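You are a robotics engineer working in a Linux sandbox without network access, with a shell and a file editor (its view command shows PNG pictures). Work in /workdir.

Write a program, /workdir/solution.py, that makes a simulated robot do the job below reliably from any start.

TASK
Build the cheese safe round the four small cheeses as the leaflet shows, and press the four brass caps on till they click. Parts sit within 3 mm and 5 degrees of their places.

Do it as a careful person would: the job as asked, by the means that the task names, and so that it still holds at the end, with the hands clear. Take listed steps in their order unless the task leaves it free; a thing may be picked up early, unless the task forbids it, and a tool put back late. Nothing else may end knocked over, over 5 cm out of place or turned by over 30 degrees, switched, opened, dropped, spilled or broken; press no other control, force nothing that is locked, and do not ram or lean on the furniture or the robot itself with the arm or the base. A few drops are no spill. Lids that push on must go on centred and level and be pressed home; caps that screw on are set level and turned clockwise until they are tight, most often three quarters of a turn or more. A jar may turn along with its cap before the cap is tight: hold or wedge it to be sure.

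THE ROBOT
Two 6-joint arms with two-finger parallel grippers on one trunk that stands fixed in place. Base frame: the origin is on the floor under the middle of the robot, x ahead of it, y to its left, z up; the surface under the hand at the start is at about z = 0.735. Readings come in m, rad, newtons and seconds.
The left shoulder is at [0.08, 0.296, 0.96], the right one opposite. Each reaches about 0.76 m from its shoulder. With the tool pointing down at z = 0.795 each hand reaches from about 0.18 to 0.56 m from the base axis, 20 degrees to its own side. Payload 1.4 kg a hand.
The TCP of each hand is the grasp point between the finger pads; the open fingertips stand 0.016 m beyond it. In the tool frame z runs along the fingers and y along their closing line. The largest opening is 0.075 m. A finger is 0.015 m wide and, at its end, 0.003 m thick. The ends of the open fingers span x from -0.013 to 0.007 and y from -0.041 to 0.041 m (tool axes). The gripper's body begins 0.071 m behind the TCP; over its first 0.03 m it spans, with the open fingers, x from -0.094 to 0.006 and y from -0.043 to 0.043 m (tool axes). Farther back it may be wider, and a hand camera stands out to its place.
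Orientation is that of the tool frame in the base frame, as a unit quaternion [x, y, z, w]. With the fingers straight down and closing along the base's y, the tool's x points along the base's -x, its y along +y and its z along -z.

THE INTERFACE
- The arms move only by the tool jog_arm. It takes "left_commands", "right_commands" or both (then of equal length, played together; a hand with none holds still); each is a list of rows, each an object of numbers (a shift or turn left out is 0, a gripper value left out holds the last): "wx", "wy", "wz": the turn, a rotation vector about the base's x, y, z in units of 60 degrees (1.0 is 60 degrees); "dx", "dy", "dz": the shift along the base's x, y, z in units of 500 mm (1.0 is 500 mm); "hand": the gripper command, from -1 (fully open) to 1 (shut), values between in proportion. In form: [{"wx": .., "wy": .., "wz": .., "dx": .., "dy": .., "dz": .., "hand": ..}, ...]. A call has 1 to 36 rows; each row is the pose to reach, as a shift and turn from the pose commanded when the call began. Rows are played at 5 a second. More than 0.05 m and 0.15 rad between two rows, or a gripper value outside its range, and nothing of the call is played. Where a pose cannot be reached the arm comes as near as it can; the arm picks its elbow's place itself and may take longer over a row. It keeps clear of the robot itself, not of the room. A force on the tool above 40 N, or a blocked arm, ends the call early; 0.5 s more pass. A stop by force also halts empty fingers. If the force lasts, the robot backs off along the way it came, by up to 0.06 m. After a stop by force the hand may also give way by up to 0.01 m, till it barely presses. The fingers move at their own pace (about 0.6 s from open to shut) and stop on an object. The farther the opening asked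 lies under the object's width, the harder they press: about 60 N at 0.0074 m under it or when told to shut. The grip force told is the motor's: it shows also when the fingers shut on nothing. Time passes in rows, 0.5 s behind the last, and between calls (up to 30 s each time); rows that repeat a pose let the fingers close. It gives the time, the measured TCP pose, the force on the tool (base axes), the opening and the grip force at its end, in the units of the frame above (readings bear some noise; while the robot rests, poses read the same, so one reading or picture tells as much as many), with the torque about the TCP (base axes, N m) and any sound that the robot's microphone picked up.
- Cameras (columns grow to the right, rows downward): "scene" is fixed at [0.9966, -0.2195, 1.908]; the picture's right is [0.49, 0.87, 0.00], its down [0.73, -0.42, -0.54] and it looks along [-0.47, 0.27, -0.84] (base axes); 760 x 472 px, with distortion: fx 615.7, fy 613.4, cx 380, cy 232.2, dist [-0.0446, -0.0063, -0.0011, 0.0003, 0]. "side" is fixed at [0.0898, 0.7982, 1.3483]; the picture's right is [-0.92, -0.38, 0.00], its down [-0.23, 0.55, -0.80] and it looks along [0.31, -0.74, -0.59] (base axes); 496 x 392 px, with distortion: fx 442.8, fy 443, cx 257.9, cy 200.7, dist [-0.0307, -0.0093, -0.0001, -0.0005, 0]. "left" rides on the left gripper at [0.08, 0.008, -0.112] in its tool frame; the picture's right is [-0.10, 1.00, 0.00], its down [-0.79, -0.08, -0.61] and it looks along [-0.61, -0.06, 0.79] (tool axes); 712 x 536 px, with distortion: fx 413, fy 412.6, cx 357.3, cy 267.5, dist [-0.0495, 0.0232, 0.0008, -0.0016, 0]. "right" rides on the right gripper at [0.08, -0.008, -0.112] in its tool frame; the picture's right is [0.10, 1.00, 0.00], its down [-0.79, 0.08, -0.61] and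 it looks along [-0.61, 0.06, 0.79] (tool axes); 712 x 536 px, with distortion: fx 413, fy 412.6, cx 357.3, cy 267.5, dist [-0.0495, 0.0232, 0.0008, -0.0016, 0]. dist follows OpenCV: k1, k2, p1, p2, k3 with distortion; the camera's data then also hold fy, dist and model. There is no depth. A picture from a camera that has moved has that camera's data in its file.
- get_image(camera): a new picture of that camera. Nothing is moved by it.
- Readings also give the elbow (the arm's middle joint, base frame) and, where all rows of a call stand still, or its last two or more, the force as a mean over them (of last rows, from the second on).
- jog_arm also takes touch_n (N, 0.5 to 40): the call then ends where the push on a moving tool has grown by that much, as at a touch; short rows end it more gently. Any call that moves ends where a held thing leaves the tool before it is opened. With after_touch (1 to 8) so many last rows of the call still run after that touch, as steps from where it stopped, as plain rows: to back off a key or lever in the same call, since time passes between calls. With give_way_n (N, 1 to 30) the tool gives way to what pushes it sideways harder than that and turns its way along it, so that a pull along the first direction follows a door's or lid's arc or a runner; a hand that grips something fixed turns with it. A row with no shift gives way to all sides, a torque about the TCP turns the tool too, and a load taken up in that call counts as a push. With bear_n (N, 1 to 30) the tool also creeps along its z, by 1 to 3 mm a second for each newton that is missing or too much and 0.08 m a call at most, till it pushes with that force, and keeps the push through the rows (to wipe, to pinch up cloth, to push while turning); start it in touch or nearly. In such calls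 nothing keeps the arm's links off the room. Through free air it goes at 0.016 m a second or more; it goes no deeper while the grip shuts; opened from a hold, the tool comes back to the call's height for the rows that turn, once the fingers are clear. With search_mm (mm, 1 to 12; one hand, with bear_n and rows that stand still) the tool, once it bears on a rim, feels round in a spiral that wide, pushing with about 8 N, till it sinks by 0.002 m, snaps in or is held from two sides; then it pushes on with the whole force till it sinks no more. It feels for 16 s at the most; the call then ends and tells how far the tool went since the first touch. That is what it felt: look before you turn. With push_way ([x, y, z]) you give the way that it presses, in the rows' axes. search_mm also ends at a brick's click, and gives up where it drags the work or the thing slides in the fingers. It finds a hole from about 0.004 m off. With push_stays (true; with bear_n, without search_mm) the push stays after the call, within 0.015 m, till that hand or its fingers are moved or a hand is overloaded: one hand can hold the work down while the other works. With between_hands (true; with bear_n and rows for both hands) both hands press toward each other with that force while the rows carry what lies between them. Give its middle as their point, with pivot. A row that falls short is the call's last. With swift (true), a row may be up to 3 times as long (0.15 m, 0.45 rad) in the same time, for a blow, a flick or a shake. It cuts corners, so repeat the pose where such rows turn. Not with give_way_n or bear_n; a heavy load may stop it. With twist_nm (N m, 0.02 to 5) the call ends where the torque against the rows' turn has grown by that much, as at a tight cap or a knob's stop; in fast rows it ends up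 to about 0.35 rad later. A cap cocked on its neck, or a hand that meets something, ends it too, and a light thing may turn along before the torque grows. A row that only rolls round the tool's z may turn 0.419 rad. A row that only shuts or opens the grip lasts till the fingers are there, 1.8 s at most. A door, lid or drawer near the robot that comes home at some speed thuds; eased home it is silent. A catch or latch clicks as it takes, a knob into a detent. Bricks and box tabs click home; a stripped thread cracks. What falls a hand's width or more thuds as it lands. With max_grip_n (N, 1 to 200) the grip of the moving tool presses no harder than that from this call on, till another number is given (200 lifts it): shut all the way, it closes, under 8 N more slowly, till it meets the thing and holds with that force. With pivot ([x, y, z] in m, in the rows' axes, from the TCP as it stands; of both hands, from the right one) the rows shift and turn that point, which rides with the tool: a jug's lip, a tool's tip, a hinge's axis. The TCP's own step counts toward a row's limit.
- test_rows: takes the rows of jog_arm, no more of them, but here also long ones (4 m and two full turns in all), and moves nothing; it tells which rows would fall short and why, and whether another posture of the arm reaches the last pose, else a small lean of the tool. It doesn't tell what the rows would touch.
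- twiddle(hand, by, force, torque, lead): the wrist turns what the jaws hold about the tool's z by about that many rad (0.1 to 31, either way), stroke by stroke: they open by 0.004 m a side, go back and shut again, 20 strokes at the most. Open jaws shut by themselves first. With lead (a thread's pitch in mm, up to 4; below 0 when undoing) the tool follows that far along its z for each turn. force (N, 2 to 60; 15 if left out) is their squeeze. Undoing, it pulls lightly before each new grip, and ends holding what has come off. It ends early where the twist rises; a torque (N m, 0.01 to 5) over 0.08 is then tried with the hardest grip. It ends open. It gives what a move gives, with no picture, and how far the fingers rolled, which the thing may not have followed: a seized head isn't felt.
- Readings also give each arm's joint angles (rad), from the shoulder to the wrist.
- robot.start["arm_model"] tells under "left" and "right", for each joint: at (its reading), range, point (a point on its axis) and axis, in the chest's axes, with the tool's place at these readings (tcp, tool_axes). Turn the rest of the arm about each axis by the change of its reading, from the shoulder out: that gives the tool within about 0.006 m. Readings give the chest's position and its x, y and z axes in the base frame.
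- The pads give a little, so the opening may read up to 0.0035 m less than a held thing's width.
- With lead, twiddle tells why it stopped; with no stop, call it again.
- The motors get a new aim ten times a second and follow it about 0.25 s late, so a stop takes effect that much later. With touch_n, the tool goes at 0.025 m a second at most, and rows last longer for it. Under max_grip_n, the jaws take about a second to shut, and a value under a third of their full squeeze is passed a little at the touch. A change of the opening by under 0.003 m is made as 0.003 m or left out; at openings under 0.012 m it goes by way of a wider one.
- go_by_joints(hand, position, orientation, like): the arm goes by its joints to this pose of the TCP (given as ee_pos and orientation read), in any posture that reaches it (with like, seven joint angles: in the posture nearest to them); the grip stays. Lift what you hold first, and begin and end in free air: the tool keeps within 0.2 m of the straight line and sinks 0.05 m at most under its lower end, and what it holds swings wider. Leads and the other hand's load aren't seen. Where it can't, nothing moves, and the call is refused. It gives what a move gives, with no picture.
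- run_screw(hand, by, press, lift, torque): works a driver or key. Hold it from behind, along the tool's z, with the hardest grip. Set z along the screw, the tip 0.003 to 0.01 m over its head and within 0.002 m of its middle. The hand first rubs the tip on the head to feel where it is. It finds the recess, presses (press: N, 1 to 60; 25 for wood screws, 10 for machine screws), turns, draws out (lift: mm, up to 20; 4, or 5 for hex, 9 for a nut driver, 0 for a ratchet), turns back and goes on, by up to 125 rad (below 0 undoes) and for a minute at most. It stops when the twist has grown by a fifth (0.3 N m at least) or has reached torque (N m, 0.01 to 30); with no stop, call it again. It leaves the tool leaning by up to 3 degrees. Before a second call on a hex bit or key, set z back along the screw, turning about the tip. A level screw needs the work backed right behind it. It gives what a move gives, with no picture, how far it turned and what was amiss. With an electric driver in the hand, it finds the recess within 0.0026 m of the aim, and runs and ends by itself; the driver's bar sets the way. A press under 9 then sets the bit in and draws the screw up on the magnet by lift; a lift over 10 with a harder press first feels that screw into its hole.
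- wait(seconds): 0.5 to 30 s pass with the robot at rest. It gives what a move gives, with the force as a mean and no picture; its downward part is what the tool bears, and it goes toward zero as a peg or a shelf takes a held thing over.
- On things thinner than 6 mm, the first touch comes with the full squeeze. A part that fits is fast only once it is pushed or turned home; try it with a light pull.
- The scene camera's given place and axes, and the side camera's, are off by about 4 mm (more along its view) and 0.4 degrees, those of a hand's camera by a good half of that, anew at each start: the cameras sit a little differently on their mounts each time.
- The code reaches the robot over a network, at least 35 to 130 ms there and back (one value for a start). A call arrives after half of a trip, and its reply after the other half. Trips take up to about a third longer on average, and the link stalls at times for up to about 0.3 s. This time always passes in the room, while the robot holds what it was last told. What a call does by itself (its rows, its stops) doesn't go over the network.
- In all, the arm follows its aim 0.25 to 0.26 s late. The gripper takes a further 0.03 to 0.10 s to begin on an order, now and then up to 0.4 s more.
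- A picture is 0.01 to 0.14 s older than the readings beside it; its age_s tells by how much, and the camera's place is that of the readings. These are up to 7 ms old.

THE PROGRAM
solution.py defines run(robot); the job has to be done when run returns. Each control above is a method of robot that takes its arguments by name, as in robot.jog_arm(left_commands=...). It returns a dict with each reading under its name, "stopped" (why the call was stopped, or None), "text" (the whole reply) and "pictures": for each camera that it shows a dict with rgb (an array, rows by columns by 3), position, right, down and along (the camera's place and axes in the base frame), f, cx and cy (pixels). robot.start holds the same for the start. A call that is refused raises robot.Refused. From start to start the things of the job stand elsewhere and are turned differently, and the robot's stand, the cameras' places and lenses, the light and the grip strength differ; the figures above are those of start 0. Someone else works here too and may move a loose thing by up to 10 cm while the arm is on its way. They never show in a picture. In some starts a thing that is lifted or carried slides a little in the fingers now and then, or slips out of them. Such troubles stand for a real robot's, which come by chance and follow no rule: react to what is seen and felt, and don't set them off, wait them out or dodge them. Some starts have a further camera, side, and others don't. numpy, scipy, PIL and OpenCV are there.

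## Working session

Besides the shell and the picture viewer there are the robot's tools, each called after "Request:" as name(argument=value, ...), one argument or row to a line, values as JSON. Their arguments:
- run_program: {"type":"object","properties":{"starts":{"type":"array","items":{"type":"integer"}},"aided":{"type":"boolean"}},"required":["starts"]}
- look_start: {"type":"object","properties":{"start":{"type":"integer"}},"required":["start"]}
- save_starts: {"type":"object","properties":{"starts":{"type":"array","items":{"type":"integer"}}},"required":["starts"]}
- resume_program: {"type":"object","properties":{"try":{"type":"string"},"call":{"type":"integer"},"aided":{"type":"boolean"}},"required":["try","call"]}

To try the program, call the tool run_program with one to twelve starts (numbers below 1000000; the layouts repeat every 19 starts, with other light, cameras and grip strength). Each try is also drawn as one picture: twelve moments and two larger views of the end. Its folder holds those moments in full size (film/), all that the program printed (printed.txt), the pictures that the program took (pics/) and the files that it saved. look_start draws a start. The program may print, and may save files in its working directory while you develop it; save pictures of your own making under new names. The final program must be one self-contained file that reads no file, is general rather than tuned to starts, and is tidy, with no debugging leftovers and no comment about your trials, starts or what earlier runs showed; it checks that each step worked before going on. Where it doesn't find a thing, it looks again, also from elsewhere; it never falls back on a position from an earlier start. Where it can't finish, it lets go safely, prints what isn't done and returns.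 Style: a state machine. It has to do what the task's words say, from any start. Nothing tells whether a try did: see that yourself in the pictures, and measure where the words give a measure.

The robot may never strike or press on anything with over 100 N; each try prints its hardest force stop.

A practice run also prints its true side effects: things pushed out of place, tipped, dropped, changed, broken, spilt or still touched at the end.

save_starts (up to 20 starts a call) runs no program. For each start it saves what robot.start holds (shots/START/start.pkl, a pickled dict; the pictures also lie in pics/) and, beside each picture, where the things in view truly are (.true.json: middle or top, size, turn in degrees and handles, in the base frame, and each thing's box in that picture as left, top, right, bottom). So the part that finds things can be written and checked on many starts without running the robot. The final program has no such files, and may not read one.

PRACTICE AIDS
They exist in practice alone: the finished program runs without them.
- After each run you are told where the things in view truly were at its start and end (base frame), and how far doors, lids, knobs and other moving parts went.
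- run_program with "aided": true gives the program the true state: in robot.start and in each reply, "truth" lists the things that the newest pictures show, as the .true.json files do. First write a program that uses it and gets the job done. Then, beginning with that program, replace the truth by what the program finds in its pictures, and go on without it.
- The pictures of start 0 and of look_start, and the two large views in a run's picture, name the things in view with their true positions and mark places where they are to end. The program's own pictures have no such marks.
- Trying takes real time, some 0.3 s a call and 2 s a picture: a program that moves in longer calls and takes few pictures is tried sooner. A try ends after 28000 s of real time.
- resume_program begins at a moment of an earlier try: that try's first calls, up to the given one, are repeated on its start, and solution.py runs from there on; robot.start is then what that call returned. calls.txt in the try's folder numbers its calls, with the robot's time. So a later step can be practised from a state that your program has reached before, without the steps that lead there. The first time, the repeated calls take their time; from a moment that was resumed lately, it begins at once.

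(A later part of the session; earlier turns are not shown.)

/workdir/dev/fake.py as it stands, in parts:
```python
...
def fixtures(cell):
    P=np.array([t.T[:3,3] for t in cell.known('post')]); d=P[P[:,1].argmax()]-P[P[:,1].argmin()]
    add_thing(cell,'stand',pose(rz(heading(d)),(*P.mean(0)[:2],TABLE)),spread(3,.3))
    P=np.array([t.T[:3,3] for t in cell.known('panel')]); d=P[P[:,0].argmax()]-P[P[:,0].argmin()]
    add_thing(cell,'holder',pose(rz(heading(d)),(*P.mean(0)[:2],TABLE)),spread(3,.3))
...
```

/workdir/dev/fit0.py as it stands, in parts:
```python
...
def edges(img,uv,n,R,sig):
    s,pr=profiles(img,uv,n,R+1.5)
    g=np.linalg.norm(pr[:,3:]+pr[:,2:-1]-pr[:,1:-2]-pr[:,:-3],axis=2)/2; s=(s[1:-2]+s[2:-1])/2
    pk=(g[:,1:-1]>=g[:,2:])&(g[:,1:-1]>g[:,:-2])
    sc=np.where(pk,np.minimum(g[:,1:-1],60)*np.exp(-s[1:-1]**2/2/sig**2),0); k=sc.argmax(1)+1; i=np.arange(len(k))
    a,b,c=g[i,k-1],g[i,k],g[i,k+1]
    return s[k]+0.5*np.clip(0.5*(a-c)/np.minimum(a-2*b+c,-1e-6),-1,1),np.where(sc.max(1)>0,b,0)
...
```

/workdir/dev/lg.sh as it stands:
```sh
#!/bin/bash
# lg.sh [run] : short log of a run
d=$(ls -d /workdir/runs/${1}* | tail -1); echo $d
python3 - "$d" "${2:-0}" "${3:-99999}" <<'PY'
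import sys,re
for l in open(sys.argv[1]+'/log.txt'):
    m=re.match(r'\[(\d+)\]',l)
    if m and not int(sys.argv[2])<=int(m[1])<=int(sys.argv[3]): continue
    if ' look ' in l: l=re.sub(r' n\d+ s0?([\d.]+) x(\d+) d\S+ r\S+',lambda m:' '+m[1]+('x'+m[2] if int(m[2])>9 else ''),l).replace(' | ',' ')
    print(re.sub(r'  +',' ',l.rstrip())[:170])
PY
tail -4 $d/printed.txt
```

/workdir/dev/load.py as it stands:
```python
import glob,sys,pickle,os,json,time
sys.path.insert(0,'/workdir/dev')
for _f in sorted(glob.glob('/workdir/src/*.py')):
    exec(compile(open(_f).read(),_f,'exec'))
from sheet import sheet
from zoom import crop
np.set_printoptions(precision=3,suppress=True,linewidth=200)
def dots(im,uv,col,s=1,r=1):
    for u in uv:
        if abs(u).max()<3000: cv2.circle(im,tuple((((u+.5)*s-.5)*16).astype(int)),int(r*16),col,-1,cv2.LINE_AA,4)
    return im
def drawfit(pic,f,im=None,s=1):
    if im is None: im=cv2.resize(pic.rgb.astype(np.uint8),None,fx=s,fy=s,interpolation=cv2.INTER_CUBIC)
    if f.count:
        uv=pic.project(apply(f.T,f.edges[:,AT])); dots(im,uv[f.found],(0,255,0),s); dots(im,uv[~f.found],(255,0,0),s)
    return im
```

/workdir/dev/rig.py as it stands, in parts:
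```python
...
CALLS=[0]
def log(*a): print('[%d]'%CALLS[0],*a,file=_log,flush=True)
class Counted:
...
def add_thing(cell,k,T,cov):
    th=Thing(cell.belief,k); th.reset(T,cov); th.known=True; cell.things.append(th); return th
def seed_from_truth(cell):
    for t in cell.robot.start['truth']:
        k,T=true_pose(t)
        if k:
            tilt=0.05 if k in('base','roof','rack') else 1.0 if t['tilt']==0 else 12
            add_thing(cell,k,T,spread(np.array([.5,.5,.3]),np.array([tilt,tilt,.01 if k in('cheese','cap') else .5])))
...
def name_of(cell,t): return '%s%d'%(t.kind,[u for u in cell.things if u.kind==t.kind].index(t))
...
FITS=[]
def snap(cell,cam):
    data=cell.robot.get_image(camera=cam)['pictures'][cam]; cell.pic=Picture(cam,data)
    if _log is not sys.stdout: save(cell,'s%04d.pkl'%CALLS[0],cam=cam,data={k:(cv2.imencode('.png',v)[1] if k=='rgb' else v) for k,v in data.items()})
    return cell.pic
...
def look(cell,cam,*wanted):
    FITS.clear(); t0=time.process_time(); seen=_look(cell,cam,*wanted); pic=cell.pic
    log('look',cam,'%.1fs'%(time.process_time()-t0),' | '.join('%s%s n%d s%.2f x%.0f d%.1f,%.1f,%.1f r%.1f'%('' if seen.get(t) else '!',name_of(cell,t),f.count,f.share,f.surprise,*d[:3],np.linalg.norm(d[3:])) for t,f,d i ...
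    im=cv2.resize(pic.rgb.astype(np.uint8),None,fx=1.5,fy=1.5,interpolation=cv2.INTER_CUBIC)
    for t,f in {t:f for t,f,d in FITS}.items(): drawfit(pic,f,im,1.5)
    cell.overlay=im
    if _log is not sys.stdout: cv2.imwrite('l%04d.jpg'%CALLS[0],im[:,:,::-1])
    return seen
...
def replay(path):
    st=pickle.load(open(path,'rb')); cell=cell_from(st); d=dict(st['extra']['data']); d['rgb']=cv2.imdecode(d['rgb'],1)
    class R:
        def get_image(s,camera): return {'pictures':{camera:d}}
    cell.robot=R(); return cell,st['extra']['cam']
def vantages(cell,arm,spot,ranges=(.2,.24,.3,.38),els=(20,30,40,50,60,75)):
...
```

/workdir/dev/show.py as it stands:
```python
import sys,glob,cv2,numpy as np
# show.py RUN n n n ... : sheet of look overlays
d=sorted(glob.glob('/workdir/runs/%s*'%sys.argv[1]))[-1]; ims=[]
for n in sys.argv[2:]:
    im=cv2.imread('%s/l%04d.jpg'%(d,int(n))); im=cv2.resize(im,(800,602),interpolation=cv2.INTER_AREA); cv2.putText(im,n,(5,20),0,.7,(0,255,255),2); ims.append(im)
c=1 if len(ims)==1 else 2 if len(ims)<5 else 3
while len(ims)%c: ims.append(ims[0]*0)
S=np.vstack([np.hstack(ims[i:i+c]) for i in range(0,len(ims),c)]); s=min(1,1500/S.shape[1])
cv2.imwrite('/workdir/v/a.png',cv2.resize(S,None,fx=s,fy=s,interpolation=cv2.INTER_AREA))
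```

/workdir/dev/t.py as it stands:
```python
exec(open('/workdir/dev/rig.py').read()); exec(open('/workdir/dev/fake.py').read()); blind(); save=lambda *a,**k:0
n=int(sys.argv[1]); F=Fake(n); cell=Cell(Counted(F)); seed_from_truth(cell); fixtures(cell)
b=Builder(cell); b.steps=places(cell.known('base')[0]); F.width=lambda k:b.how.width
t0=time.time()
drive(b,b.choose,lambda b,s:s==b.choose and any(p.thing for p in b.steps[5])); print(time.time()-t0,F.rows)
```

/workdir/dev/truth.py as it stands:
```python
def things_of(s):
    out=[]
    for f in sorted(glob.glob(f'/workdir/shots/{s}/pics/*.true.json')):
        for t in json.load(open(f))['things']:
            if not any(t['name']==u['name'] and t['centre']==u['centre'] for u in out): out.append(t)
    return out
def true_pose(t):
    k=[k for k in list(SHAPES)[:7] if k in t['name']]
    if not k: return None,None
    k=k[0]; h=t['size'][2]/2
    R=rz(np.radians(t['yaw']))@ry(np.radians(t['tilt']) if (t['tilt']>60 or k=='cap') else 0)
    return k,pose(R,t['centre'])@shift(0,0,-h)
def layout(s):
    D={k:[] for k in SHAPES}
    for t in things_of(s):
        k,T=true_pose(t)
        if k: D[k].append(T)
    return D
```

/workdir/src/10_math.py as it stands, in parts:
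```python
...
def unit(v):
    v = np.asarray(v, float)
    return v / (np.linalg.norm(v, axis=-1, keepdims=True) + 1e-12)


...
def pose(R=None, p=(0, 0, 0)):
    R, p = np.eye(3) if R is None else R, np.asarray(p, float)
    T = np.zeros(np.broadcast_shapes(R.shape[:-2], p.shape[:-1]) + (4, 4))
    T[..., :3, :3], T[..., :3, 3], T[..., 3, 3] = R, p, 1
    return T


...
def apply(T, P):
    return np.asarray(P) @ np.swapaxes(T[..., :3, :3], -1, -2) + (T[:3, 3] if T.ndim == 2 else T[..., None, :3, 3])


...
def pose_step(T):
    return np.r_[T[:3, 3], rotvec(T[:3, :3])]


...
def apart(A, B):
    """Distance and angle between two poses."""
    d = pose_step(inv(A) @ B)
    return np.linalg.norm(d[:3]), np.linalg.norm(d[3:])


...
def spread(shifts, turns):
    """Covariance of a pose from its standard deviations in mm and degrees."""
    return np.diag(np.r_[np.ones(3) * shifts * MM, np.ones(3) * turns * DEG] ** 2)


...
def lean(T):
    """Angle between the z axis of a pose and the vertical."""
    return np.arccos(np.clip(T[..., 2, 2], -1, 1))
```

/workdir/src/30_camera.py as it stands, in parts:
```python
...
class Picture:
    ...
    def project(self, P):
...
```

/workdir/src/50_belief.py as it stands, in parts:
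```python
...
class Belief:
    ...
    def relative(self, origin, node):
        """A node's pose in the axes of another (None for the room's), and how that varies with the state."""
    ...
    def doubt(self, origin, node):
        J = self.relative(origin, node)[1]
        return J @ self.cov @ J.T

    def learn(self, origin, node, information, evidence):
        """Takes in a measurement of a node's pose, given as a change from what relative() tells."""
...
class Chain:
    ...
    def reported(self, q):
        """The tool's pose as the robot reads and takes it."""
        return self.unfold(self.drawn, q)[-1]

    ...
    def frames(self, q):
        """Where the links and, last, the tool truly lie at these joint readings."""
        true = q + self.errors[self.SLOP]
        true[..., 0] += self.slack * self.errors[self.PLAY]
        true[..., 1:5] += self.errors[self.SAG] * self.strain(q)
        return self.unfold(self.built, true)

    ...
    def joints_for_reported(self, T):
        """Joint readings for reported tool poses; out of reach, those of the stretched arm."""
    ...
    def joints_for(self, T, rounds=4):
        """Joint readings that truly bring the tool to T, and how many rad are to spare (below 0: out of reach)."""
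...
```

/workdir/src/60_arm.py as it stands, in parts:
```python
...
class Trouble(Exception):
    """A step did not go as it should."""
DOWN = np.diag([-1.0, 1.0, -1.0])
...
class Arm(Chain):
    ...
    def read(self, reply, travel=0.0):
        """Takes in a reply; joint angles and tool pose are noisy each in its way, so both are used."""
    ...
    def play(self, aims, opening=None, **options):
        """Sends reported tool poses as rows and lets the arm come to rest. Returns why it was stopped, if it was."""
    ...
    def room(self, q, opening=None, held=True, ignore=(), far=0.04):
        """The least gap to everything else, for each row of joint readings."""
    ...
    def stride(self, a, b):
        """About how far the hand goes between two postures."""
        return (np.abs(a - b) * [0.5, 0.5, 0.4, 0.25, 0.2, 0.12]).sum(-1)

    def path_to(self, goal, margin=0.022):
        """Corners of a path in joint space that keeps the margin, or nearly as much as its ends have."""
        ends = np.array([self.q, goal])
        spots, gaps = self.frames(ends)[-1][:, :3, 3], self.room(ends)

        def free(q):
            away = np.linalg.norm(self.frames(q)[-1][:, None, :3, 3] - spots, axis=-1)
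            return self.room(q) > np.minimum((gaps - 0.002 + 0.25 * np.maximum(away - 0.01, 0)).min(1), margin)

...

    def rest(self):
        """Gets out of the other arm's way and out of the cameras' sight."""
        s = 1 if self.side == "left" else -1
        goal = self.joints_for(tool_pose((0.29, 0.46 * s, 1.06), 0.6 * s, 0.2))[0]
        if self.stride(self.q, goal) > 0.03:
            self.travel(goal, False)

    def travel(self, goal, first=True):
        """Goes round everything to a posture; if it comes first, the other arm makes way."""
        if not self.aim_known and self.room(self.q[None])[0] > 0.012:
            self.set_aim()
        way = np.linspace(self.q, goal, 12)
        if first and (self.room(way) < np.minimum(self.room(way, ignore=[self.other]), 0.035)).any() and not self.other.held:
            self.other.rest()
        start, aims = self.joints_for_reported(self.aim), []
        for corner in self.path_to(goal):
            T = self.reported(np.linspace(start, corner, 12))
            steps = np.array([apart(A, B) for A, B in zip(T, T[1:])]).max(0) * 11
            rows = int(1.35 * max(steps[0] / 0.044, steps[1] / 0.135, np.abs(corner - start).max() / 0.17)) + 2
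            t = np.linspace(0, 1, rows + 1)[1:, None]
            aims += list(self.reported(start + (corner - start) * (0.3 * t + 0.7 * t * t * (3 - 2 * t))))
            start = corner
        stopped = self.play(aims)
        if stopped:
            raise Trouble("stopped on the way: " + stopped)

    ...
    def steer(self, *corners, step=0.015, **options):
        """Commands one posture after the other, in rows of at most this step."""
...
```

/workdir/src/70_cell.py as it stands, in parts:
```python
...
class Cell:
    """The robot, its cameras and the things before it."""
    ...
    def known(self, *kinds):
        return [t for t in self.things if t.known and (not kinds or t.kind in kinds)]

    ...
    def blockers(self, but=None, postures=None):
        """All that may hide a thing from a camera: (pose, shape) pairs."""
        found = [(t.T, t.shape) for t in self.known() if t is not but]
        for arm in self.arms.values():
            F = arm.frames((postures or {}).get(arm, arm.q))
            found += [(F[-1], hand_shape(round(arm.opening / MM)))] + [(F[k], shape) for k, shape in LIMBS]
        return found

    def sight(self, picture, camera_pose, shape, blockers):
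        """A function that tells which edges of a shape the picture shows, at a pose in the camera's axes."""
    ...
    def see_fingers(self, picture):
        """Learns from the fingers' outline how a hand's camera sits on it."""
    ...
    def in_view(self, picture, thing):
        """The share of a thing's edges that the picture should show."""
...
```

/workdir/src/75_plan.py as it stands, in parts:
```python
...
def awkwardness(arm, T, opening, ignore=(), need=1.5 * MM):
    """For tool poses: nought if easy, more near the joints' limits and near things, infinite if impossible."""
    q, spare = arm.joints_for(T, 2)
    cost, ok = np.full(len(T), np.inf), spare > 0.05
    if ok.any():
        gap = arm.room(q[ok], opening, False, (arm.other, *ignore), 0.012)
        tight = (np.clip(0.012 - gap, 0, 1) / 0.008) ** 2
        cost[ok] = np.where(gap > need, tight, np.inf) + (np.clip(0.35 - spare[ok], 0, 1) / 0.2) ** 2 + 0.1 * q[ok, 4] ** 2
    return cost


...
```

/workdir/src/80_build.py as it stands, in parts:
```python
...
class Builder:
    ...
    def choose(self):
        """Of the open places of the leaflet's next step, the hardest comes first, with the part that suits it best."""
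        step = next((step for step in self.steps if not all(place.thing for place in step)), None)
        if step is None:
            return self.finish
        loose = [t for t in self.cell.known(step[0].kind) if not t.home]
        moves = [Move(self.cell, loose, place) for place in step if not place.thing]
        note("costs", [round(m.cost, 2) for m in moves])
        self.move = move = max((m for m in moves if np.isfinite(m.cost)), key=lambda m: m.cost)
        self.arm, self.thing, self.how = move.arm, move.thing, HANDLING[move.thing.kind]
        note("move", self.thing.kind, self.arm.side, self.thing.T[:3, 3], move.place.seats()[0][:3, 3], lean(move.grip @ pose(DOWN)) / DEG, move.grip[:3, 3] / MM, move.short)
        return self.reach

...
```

```bash
cd /workdir && python3 - <<'EOF'
s=open('src/60_arm.py').read()
i,j=s.index('    def path_to('),s.index('    def rest(')
s=s[:i]+'''    def ways_out(self, q, margin):
        """From a tight spot: straight ways up or back along the fingers, each as far as needed to gain room."""
        T, gap, ways = self.frames(q)[-1], self.room(q[None])[0], [[q]]
        for direction in (UP, unit(UP - T[:3, 2]), -T[:3, 2]) if gap < margin else ():
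            line, spare = self.joints_for(pose(T[:3, :3], T[:3, 3] + np.arange(1, 15)[:, None] * 0.012 * direction), 2)
            gaps = self.room(line)
            good = np.cumprod((spare > 0.02) & (gaps > gap - 0.003)) > 0
            if good.any():
                ways.append([q, *line[:np.argmax(np.minimum(gaps[good], margin + 0.004)) + 1]])
        return ways

    def path_to(self, goal, margin=0.022):
        """A path, as legs of postures, that keeps the margin or nearly as much as its ends have."""
        exits = [self.ways_out(q, margin) for q in (self.q, goal)]
        mouths = np.array([way[-1] for ways in exits for way in ways])
        spots, gaps = self.frames(mouths)[-1][:, :3, 3], self.room(mouths)

        def free(q):
            away = np.linalg.norm(self.frames(q)[-1][:, None, :3, 3] - spots, axis=-1)
            return self.room(q) > np.minimum((gaps - 0.002 + 0.25 * np.maximum(away - 0.01, 0)).min(1), margin)

        def joined(a, b):
            line = np.linspace(a, b, int(self.stride(a, b) / 0.015) + 3)[1:-1]
            return free(line[len(line) // 8::max(1, len(line) // 4)]).all() and free(line).all()

        def legs(out, corners, back):
            return [leg for leg in (out[1:], *([q] for q in corners), [back[-1]], back[-2::-1]) if leg]

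        for out, back in itertools.product(*exits):
            if joined(out[-1], back[-1]):
                return legs(out, [], back)
        trees = [[(way, [way[-1]]) for way in ways] for ways in exits]
        for width in (0.15, 0.25, 0.35, 0.5, 0.5, 0.7):
            share = self.cell.rng.uniform(-0.1, 1.1, (150, 1))
            via = self.q + share * (goal - self.q) + self.cell.rng.normal(size=(150, 6)) * width * [0.6, 1, 1, 1, 0.6, 0.6]
            via = np.clip(via, LOWEST + (0.1, 0.1, 0.42, 0.1, 0.25, 0.1), HIGHEST - (0.1, 0.1, 0.1, 0.1, 0.25, 0.1))
            via = via[free(via)]
            for q in via[np.argsort(self.stride(via, self.q) + self.stride(via, goal))][:20]:
                links = []
                for tree, ways in zip(trees, exits):
                    near = tree[:len(ways)] + sorted(tree[len(ways):], key=lambda node: self.stride(node[1][-1], q))[:2]
                    links.append(next((node for node in near if joined(node[1][-1], q)), None))
                    if links[-1]:
                        tree.append((links[-1][0], links[-1][1] + [q]))
                if all(links):
                    (out, ahead), (back, behind) = links
                    return legs(out, ahead[1:] + [q] + behind[:0:-1], back)
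        raise Trouble("no free path")

'''+s[j:]
i,j=s.index('        for corner in self.path_to(goal):'),s.index('        stopped = self.play(aims)')
s=s[:i]+'''        for leg in self.path_to(goal):
            for corner in leg:
                T = self.reported(np.linspace(start, corner, 12))
                steps = np.array([apart(A, B) for A, B in zip(T, T[1:])]).max(0) * 11
                rows = int(1.35 * max(steps[0] / 0.044, steps[1] / 0.135, np.abs(corner - start).max() / 0.17)) + 1 + (len(leg) == 1)
                t = np.linspace(0, 1, rows + 1)[1:, None]
                aims += list(self.reported(start + (corner - start) * (0.3 * t + 0.7 * t * t * (3 - 2 * t))))
                start = corner
            aims += aims[-1:]
'''+s[j:]
open('src/60_arm.py','w').write(s)
s=open('src/75_plan.py').read()
s=s.replace('''(arm.other, *ignore), 0.012)
        tight = (np.clip(0.012 - gap, 0, 1) / 0.008) ** 2
''','''(arm.other, *ignore), 0.025)
        tight = (np.clip(0.01 - gap, 0, 1) / 0.007) ** 2 + (0.025 - gap) * 15
''')
open('src/75_plan.py','w').write(s)
s=open('src/80_build.py').read()
s=s.replace('[round(m.cost, 2) for m in moves]','np.array([m.cost for m in moves])').replace('lean(move.grip @ pose(DOWN)) / DEG','round(lean(move.grip @ pose(DOWN)) / DEG)')
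open('src/80_build.py','w').write(s)
EOF
python3 dev/t.py 0 > /tmp/o.txt 2>&1; grep -E "costs|move " /tmp/o.txt; tail -8 /tmp/o.txt
```

```text
[0] costs [0.54]
[0] move rack left [ 0.52 -0.05  0.73] [0.44 0.13 0.76] 30 [ 0.  0. 38.] 0.0
[23] costs [0.82 0.82 0.82 0.82]
[23] move cheese left [0.29 0.1  0.74] [0.4  0.15 0.77] 0 [ 0.  0. 21.] 0.0
[43] costs [0.82 0.82 0.82]
[43] move cheese left [0.28 0.02 0.74] [0.41 0.09 0.77] 0 [ 0.  0. 21.] 0.0
[63] costs [0.86 0.86]
[63] move cheese left [0.25 0.25 0.74] [0.46 0.16 0.77] 0 [ 0.  0. 21.] 0.0
[82] costs [0.88]
[82] move cheese left [0.25 0.17 0.74] [0.47 0.1  0.77] 0 [ 0.  0. 21.] 0.0
[102] costs [0.53 0.34 0.33 0.33]
[102] move post left [0.53 0.38 0.74] [0.51 0.06 0.75] 20 [ 0.  0. 72.] 0.0
[124] costs [0.05 0.05 0.05]
[124] move post left [0.52 0.43 0.74] [0.37 0.05 0.75] 10 [ 0.  0. 90.] 0.0
[143] costs [0.38 0.2 ]
[143] move post left [0.55 0.33 0.74] [0.5  0.2  0.75] 0 [ 0.  0. 72.] 0.0
[165] costs [0.2]
[165] move post left [0.56 0.28 0.74] [0.36 0.19 0.75] 20 [ 0.  0. 90.] 0.0
[183] costs [0.53 1.74 0.26 0.52]
[183] move panel left [0.28 0.39 0.74] [0.51 0.13 0.76] 50 [  0.   0. 107.] 0.0
[206] costs [0.53 0.26 0.52]
[206] move panel left [0.33 0.39 0.74] [0.44 0.06 0.76] 30 [  0.   0. 107.] 0.0
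[230] costs [0.26 0.52]
[230] move panel left [0.38 0.39 0.74] [0.37 0.12 0.76] 20 [  0.   0. 107.] 0.0
[252] costs [0.21]
[252] move panel left [0.43 0.39 0.74] [0.43 0.2  0.76] 20 [  0.   0. 107.] 0.0
[274] costs [0.21]
[274] move roof left [ 0.34 -0.12  0.73] [0.44 0.13 0.87] 20 [ 0.  0. 41.] 0.0
[296] costs [3.39  inf 3.39 3.39]
[296] move cap right [ 0.54 -0.17  0.74] [0.51 0.06 0.88] 55 [-9.01  0.   16.31] 0.005
[313] nod [-0.8  -0.1   6.02 -0.09  0.72 -0.  ] [0 0 0]
[313] == press_home
[314] press [-42.39  -4.21 -55.09  -1.28  12.03   0.26] [0 0 0]
[314] == release
[317]    offset [0. 0. 0. 0. 0. 0.] [4.12 4.12 2.12 2.12 2.12 2.12]
[317]    offset [0. 0. 0. 0. 0. 0.] [4.12 4.12 2.12 2.12 2.12 2.12]
[317] == choose
50.00442719459534 3112
```

Request:
run_program(
  starts=[0],
  aided=true,
)

```text
start 0: the program crashed; ended at 233 s after 118 calls; force stops 0; side effects: none; picture: runs/016_start0/film.png
truly, at the start (base frame, m): marble base middle [0.436, 0.126, 0.749], turned -87.0 degrees; grooved post middle [0.52, 0.434, 0.815], turned -74.0 degrees; grooved post middle [0.534, 0.384, 0.815], turned -74.0 degrees; grooved post middle [0.549, 0.334, 0.815], turned -74.0 degrees; grooved post middle [0.563, 0.285, 0.815], turned -74.0 degrees; slatted rack middle [0.519, -0.046, 0.759], turned 92.0 degrees; small round cheese middle [0.248, 0.254, 0.753], turned -24.0 degrees; small round cheese middle [0.248, 0.171, 0.752], turned 14.0 degrees; small round cheese middle [0.29, 0.104, 0.756], turned 52.0 degrees; small round cheese middle [0.279, 0.021, 0.756], turned 78.0 degrees; mesh panel middle [0.283, 0.387, 0.794], turned -90.0 degrees; mesh panel middle [0.333, 0.387, 0.794], turned -90.0 degrees; mesh panel middle [0.383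, 0.387, 0.794], turned -90.0 degrees; mesh panel middle [0.433, 0.387, 0.794], turned -90.0 degrees; green roof middle [0.335, -0.116, 0.759], turned -97.0 degrees; brass acorn cap middle [0.529, -0.157, 0.744], turned 120.0 degrees
truly, at the end (base frame, m): marble base middle [0.436, 0.126, 0.749], turned -87.0 degrees; grooved post middle [0.52, 0.434, 0.815], turned -74.0 degrees; grooved post middle [0.534, 0.384, 0.815], turned -74.0 degrees; grooved post middle [0.549, 0.334, 0.815], turned -74.0 degrees; grooved post middle [0.563, 0.285, 0.815], turned -74.0 degrees; slatted rack middle [0.433, 0.126, 0.784], turned 93.0 degrees; small round cheese middle [0.248, 0.254, 0.753], turned -24.0 degrees; small round cheese middle [0.248, 0.171, 0.752], turned 14.0 degrees; small round cheese middle [0.405, 0.094, 0.785], turned -57.0 degrees; small round cheese middle [0.401, 0.154, 0.785], turned 19.0 degrees; mesh panel middle [0.283, 0.387, 0.794], turned -90.0 degrees; mesh panel middle [0.333, 0.387, 0.794], turned -90.0 degrees; mesh panel middle [0.383, 0.387, 0.794], turned -90.0 degrees; mesh panel middle [0.433, 0.387, 0.794], turned -90.0 degrees; green roof middle [0.335, -0.116, 0.759], turned -97.0 degrees; brass acorn cap middle [0.529, -0.157, 0.744], turned 120.0 degrees
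Traceback (most recent call last):
  File "solution.py", line 11, in run
    drive(b,b.choose,lambda b,s:s==b.choose and b.steps[3][0].thing and b.steps[3][1].thing)
    ~~~~~^^^^^^^^^^^^^^^^^^^^^^^^^^^^^^^^^^^^^^^^^^^^^^^^^^^^^^^^^^^^^^^^^^^^^^^^^^^^^^^^^^^
  File "<string>", line 97, in drive
  File "/workdir/src/80_build.py", line 66, in reach
    raise Trouble("not there")
<run_path>.Trouble: not there
```

```bash
cd /workdir; dev/lg.sh 0 12 100
```

```text
/workdir/runs/016_start0
[12] look left 0.3s base0 1.00 rack0 .67 post2 .87 panel3 .97
[12] == choose
[12] costs [0.54]
[12] move rack left [ 0.52 -0.05 0.73] [0.44 0.13 0.76] 30 [ 0. 0. 38.] 0.0
[12] == reach
[16] look left 0.1s rack0 .55
[16] == grasp
[18] look left 0.1s rack0 .60
[20] grasp miss [-0.6 -1.11 1.32]
[21] opening 12.6 60.4
[23] look left 0.3s !rack0 .51 !rack0 .52 !rack0 .52 !rack0 .51
[23] in hand [ 1.08 -0. 1.11 -0.19 0.08 -0.03]
[23] == carry
[25] look left 0.4s base0 .97 !rack0 .50 !rack0 .51 !rack0 .51 !rack0 .50
[25] offset [ 2.72 7.21 26.52 1.31 -0.67 0.15] [1.19 1.73 1.39 1.89 1.35 0.96]
[28] look right 0.2s base0 .86 rack0 .58 post1 .71 post0 .72
[28] offset [-0.51 1.16 20.25 0.1 0.58 0.46] [0.57 0.14 0.31 0.23 0.22 0.14]
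[29] look left 0.4s base0 .90 !rack0 .44 !rack0 .46x24 !rack0 .48 !rack0 .50
[29] offset [-0.47 1.16 20.23 0.11 0.57 0.45] [0.55 0.14 0.31 0.23 0.22 0.14]
[29] == tuck
[34] touch [ 0.27 13.74 5.09 3.91 1.39 0.21] [-1.31 0.59 2.29]
[35] slide [ 2.22 6.72 4.62 3.15 1.25 -0.16] [-3.56 -1.32 2.14]
[36] right [1.54 6.43 2.9 2.22 0.81 0.05] [-1.19 0.2 7.96]
[36] == press_home
[37] press [ 0.25 6.92 2.28 1.52 0.64 -0.25] [-3.08 2.08 10.31]
[37] == release
[41] look right 0.2s base0 .84 rack0 .69x20 post1 .68 post0 .72
[41] offset [-0.78 4.25 3.98 3.23 0.52 0.13] [0.59 0.12 0.35 0.23 0.19 0.14]
[42] look left 0.3s base0 1.00 !rack0 .48x14 !rack0 .48x10 !rack0 .54 !rack0 .56
[42] offset [-0.78 4.25 3.98 3.22 0.52 0.13] [0.59 0.12 0.35 0.23 0.19 0.14]
[42] == choose
[42] costs [0.82 0.82 0.82 0.82]
[42] move cheese left [0.28 0.02 0.74] [0.4 0.15 0.77] 0 [ 0. 0. 21.] 0.0
[42] == reach
[46] look left 0.2s !roof0 .21 cheese3 .31x28 cheese3 .18 cheese3 .87x14
[46] == grasp
[48] look left 0.1s !roof0 .78x33 cheese3 .75
[50] grasp miss [-0.08 -1.06 0.4 ]
[51] opening 38.9 7.7
[53] look left 0.1s !roof0 .83x35 cheese3 .63
[53] in hand [-0.82 0.09 0.92 -0.23 -0.62 -0.08]
[53] == carry
[55] look left 0.3s base0 1.00 rack0 .65x11 !roof0 .50 !cheese3 .38 !cheese3 .34 !cheese3 .38 !cheese3 .30
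[55] offset [-1.25 -1.19 35.51 -0.15 -0.71 0.14] [0.47 0.49 0.63 0.7 0.78 1.33]
[59] look right 0.2s base0 .83x11 rack0 .59 panel2 .92 panel1 .97 cheese3 .59
[59] offset [-0.46 -0.41 19.01 -0.25 -0.35 -0.09] [0.33 0.32 0.28 0.61 0.7 1.28]
[60] look left 0.3s base0 1.00 rack0 .72 !roof0 .42 !cheese3 .25 !cheese3 .25 !cheese3 .39 !cheese3 .37
[60] offset [-0.79 -0.72 19.22 -0.23 -0.3 -0.11] [0.25 0.24 0.24 0.61 0.69 1.28]
[60] == lower
[65] look right 0.2s base0 .90 rack0 .57 panel1 1.00 panel2 .97 cheese3 .65
[65] offset [ 3.08 -2.14 9.23 -0.84 -0.86 -0.06] [0.31 0.29 0.24 0.52 0.58 1.23]
[66] look left 0.2s base0 .99 rack0 .72 !cheese3 .27 !cheese3 .27 !cheese3 .45 !cheese3 .32
[66] offset [ 3.26 -1.94 9.02 -0.86 -0.83 0.02] [0.21 0.19 0.19 0.51 0.58 1.23]
[66] miss [ 1.46 0.01 -0.09 -0.22 -0.1 0.05]
[70] look right 0.2s base0 .91 rack0 .55 panel1 1.00 panel2 .98 cheese3 .61 rack0 .55
[70] offset [ 2.2 -2.3 9.34 -0.8 -0.74 -0.05] [0.23 0.22 0.17 0.48 0.52 1.19]
[71] look left 0.2s base0 1.00 rack0 .72 !cheese3 .27 !cheese3 .27 !cheese3 .45 !cheese3 .40
[71] offset [ 2.14 -2.36 9.34 -0.78 -0.72 -0.09] [0.19 0.18 0.16 0.48 0.52 1.18]
[71] miss [ 0.24 -0.31 -0.09 -0.11 0.05 -0.06]
[72] nod [-0.53 0.4 1.77 0.18 0.33 0.01] [-0.86 0.85 1.11]
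[72] == press_home
[73] press [-0.04 0.65 1.3 0.09 -0.05 0.13] [-1.35 0.8 2.05]
[73] == release
[77] look right 0.4s base0 .94 !rack0 .54 panel1 .97 panel2 .98 !cheese3 .36 !rack0 .54 !rack0 .57 !rack0 .54 !cheese3 .47 !cheese3 .46 !cheese3 .58
[77] offset [-0. -0. 0. 0. 0. 0.] [1.5 1.5 1.5 1.5 1.5 1.5]
[78] look left 0.2s base0 1.00 rack0 .69 !roof0 .49 cheese3 .65
[78] offset [-0.94 0.54 1.75 -0.83 -0.54 0.55] [0.29 0.22 0.48 0.57 0.75 1.31]
[78] == choose
[78] costs [0.82 0.82 0.82]
[78] move cheese left [0.29 0.1 0.74] [0.4 0.09 0.77] 0 [ 0. 0. 21.] 0.0
[78] == reach
[83] look left 0.1s base0 .98x13 cheese2 .75
[83] == grasp
[85] look left 0.1s cheese2 .77
[87] grasp miss [-0.95 -1.05 1.06]
[88] opening 39.199999999999996 6.8
[90] look left 0.2s base0 1.00 cheese2 .65
[90] in hand [-1.23 -0.01 1.73 0.19 -0.57 -0.3 ]
[90] == carry
[92] look left 0.3s base0 1.00 rack0 .65 roof0 .72 !cheese2 .23 !cheese2 .22 !cheese2 .20 !cheese2 .36
[92] offset [-1.24 -0.42 33.76 0.08 0.1 0.29] [0.63 0.28 0.6 0.54 0.9 0.89]
[95] look right 0.3s base0 .99 roof0 .79 !rack0 .50 post3 .75 cheese2 .58 !rack0 .50 !rack0 .55 !rack0 .54
[95] offset [-0.65 0.14 17.5 0.19 0.12 0.26] [0.27 0.37 0.37 0.53 0.76 0.88]
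[96] look left 0.2s base0 1.00 rack0 .56 roof0 .74 !cheese2 .22 !cheese2 .22 !cheese2 .33 !cheese2 .33
[96] offset [-0.66 -0.05 17.69 0.16 0.09 0.26] [0.26 0.22 0.32 0.53 0.75 0.88]
[96] == lower
  File "<string>", line 97, in drive
  File "/workdir/src/80_build.py", line 66, in reach
    raise Trouble("not there")
<run_path>.Trouble: not there
```

```bash
cd /workdir && python3 dev/show.py 016 18 28 29 41 46 60 65 78 118
```

```text
(no output)
```

View /workdir/v/a.png

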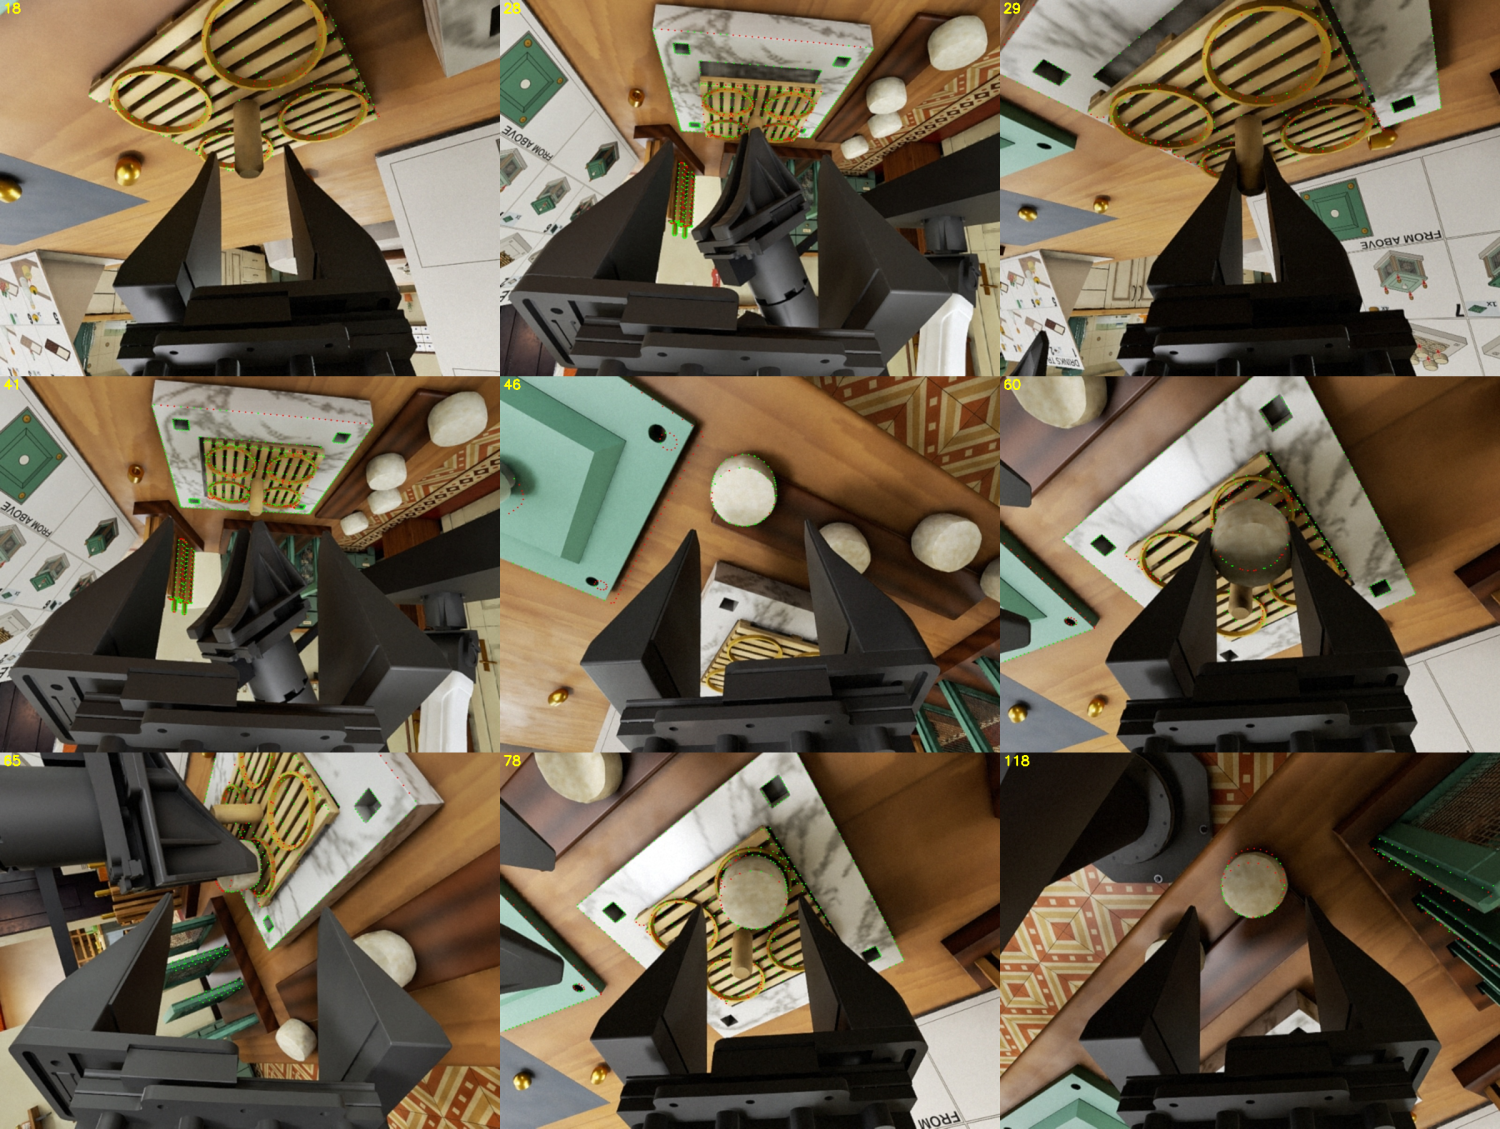

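```bash
cd /workdir && cat > dev/t2.py <<'EOF'
exec(open('/workdir/dev/rig.py').read())
out=[]
for n,box_,s in ((18,(110,0,560,290),2.1),(41,(250,60,470,200),4.3),(65,(240,0,490,215),2.85),(60,(170,90,530,380),2.1)):
    cell,cam=replay('runs/016_start0/s%04d.pkl'%n); cell.look(cam,cell.known('rack')[0]); x0,y0,x1,y1=box_
    im=cv2.resize(cell.pic.rgb.astype(np.uint8)[y0:y1,x0:x1],None,fx=s,fy=s,interpolation=cv2.INTER_CUBIC)
    f=[f for t,f,d in FITS if t.kind=='rack'][-1]; uv=cell.pic.project(apply(f.T,f.edges[:,AT]))-(x0,y0)
    dots(im,uv[f.found],(0,255,0),s); dots(im,uv[~f.found],(255,0,255),s)
    out.append(np.pad(im,((0,700),(0,1000),(0,0)))[:612,:946])
cv2.imwrite('v/a.png',np.vstack([np.hstack(out[:2]),np.hstack(out[2:])])[:,:,::-1])
EOF
python3 dev/t2.py >/dev/null
```

```text
(no output)
```

View /workdir/v/a.png

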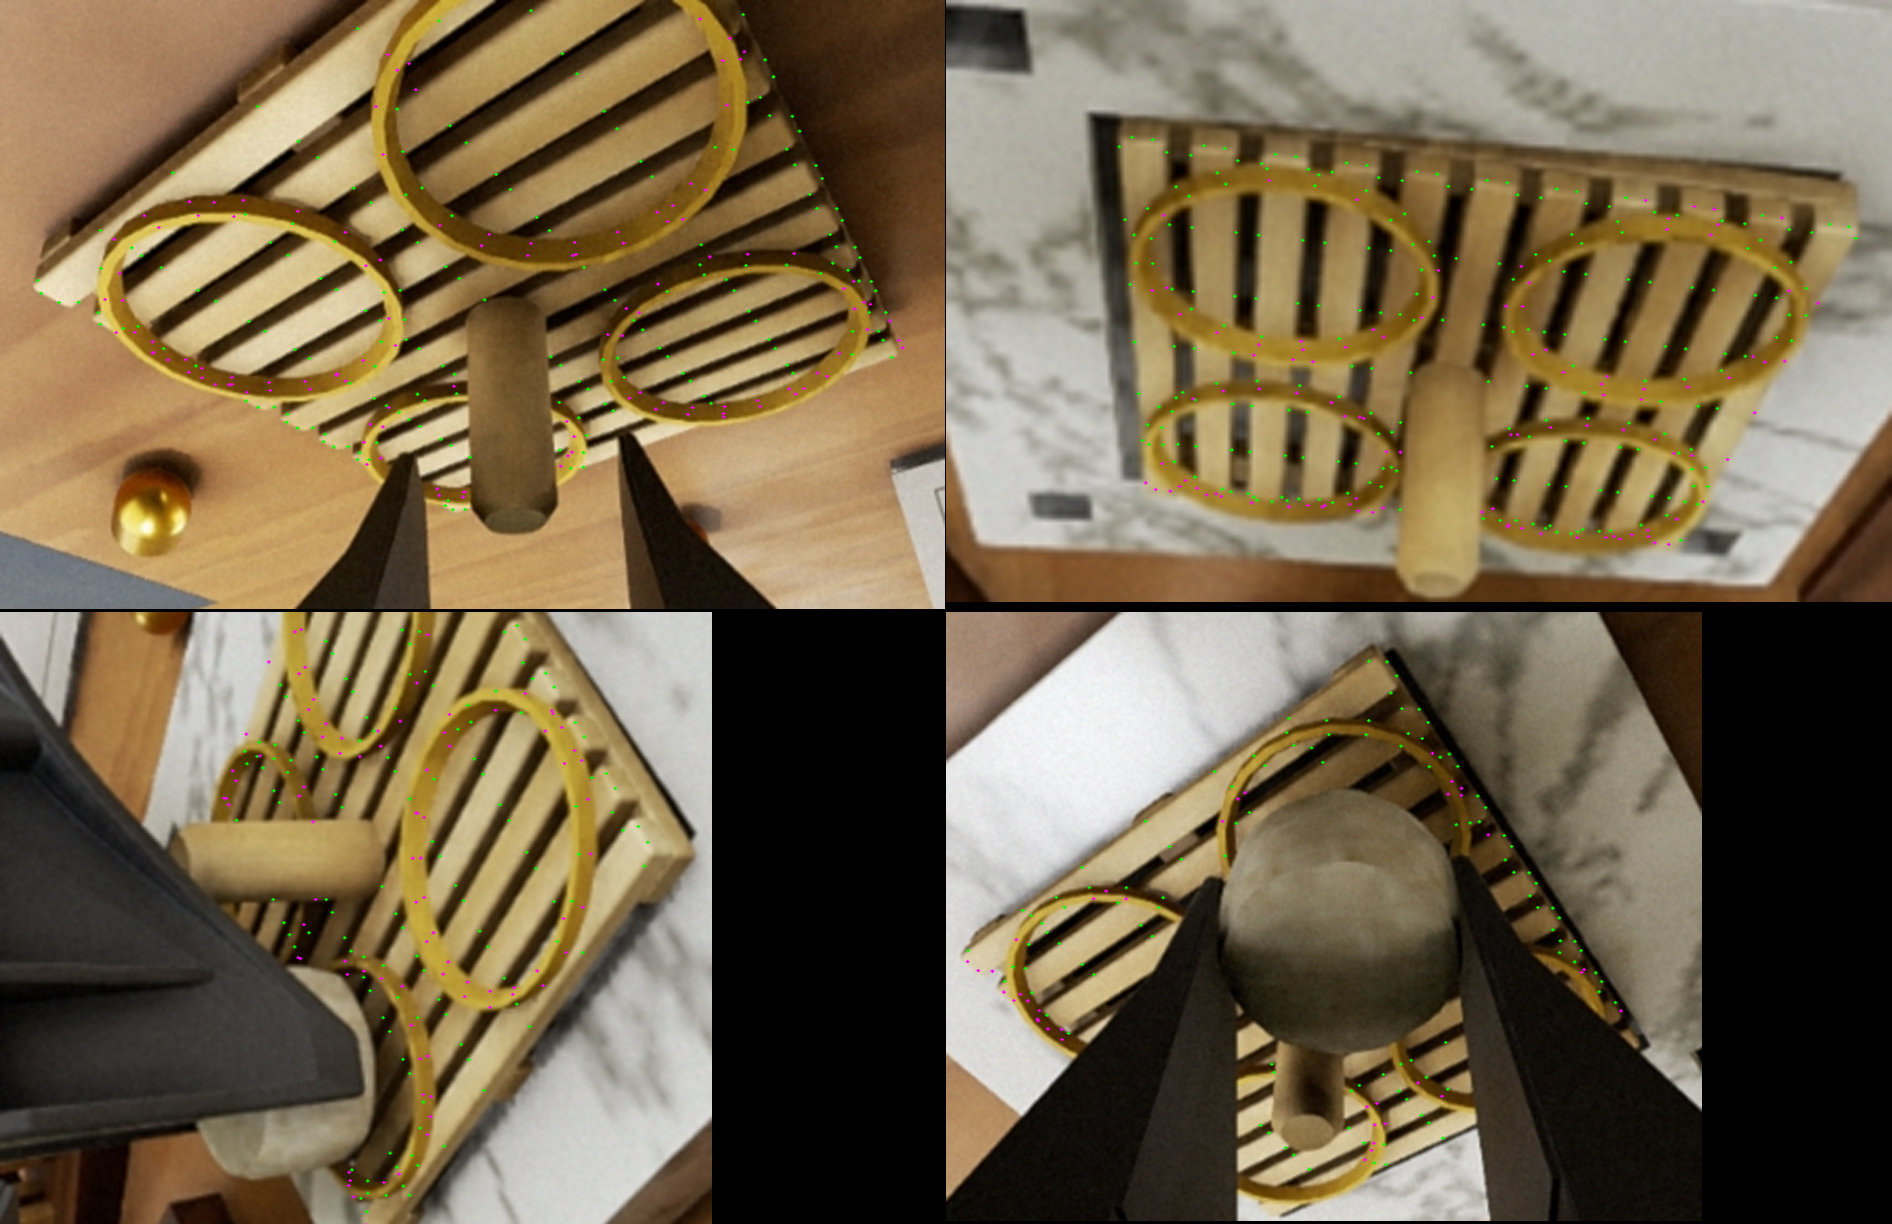

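```bash
cd /workdir && grep -E "^\[(46|48|53|55|60|83|118)\] look" runs/016_start0/log.txt | cut -c1-420; cat > dev/calib.py <<'EOF'
exec(open('/workdir/dev/rig.py').read())
# free fits of base and roof in every saved hand picture
out=[]
for f in sorted(glob.glob('runs/%s*/s0*.pkl'%sys.argv[1])):
    cell,cam=replay(f)
    if cam not in SIDES: continue
    pic=cell.snap(cam); arm=cell.arms[cam]
    for t in cell.known('base','roof','panel'):
        if isinstance(t.parent,Arm) or t.home or cell.in_view(pic,t)<.3: continue
        c=cell.cameras[cam]; fit=Fit(pic,cell.sight(pic,c.T,t.shape,cell.blockers(t)),cell.belief.relative(c,t)[0],cell.belief.doubt(c,t)+spread(2.5,.7),cell.rng)
        if fit.share>.75:
            d=np.linalg.lstsq(fit.information+np.eye(6)*1e-3,fit.evidence,rcond=None)[0]
            out.append(dict(n=int(f[-8:-4]),side=cam,q=arm.q,slack=arm.slack,cmd=arm.joints_for_reported(arm.aim),held=arm.held and arm.held.kind,thing=name_of(cell,t),T0=t.T,T=cell.belief.relative(c,t)[0],I=fit.information,e=fit.evidence,mount=c.local))
pickle.dump(out,open('dev/calib_%s.pkl'%sys.argv[1],'wb')); print(len(out))
EOF
python3 dev/calib.py 016
```

```text
[46] look left 0.2s !roof0 n83 s0.21 x1 d0.7,-0.4,0.7 r0.2 | cheese3 n63 s0.31 x28 d-6.0,0.2,-0.7 r0.5 | cheese3 n63 s0.18 x6 d-3.1,-2.3,0.8 r0.2 | cheese3 n63 s0.87 x14 d-8.2,1.3,1.3 r0.7
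[48] look left 0.1s !roof0 n66 s0.78 x33 d5.8,-1.8,0.6 r0.5 | cheese3 n62 s0.75 x3 d-0.2,0.3,-0.7 r0.4
[53] look left 0.1s !roof0 n73 s0.83 x35 d6.4,-2.0,1.5 r0.7 | cheese3 n52 s0.63 x0 d0.3,-0.2,-0.6 r0.5
[55] look left 0.3s base0 n153 s1.00 x5 d0.7,-1.1,-1.2 r0.3 | rack0 n176 s0.65 x11 d0.6,-0.3,0.0 r0.2 | !roof0 n56 s0.50 x0 d0.0,0.1,0.1 r0.0 | !cheese3 n52 s0.38 x0 d-0.1,0.1,0.3 r0.3 | !cheese3 n52 s0.34 x0 d-0.1,0.1,0.3 r0.3 | !cheese3 n53 s0.38 x0 d-0.1,0.1,1.1 r0.7 | !cheese3 n53 s0.30 x8 d3.1,-2.9,-10.3 r19.5
[60] look left 0.3s base0 n159 s1.00 x2 d-0.2,0.4,0.1 r0.1 | rack0 n146 s0.72 x3 d0.1,-0.1,0.0 r0.1 | !roof0 n49 s0.42 x0 d0.0,0.0,0.1 r0.0 | !cheese3 n53 s0.25 x1 d-0.1,0.1,-0.0 r0.3 | !cheese3 n53 s0.25 x1 d-0.1,0.1,-0.0 r0.3 | !cheese3 n55 s0.39 x4 d-0.6,1.1,3.1 r2.0 | !cheese3 n51 s0.37 x5 d-0.9,1.7,-9.4 r10.4
[83] look left 0.1s base0 n102 s0.98 x13 d3.4,-0.5,0.2 r0.5 | cheese2 n63 s0.75 x5 d-0.6,0.1,0.0 r0.4
[118] look left 0.2s panel0 n44 s0.69 x2 d-0.9,-1.0,0.7 r0.2 | panel1 n31 s0.65 x2 d-0.7,-0.3,0.1 r0.1 | !cheese0 n63 s0.35 x17 d-2.6,0.7,0.2 r1.6 | !cheese0 n60 s0.30 x11 d-2.2,1.0,0.2 r1.3 | !cheese0 n60 s0.43 x2 d-2.8,0.9,-0.5 r1.4 | !cheese0 n60 s0.43 x2 d-2.5,1.5,-0.2 r5.5
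50
```

```bash
cd /workdir && cat > solution.py <<'EOF'
exec(open('/workdir/dev/rig.py').read())
def run(robot):
    cell=Cell(Counted(robot)); seed_from_truth(cell); exec(open('/workdir/dev/fake.py').read(),globals()); fixtures(cell); L,R=cell.left,cell.right; rng=np.random.default_rng(5)
    add_thing(cell,'leaflet',pose(None,(.61,.2,TABLE)),spread(3,.3))
    for s in SIDES: cell.see_fingers(cell.snap(s))
    R.rest(); base=cell.known('base')[0]; out=[]; c=cell.cameras['left']; t0=time.time()
    Q=np.vstack([cell.vantages(L,base.T[:3,3]+[x,y,.03],(.22,.3,.38)) for x,y in((0,0),(.04,.04),(-.04,-.04),(-.1,0))]); rng.shuffle(Q)
    done=[L.q]
    for n in range(26):
        q=Q[np.argmax([min(np.abs(q-d).sum() for d in done) for q in Q[:60+n*5]])]; done.append(q)
        try: L.travel(q)
        except Trouble as e: log(e); continue
        for k in range(2):
            if k:
                s=rng.choice([-1,1],6); L.steer(q+s*1.6*DEG,q)
            else: s=None
            pic=cell.snap('left')
            fit=Fit(pic,cell.sight(pic,c.T,base.shape,cell.blockers(base)),cell.belief.relative(c,base)[0],cell.belief.doubt(c,base)+spread(3,.7),cell.rng)
            log(n,L.q/DEG,fit.count,round(fit.share,2),pose_step(inv(cell.belief.relative(c,base)[0])@fit.T)*U,round(time.time()-t0))
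            if fit.share>.7:
                out.append(dict(n=CALLS[0],side='left',q=L.q,slack=L.slack,cmd=L.joints_for_reported(L.aim),came=s,T0=base.T,T=cell.belief.relative(c,base)[0],I=fit.information,e=fit.evidence,mount=c.local))
                if k==0: cell.belief.learn(c,base,fit.information*.1,fit.evidence*.1)
    pickle.dump(out,open('calib.pkl','wb'))
EOF
```

```text
(no output)
```

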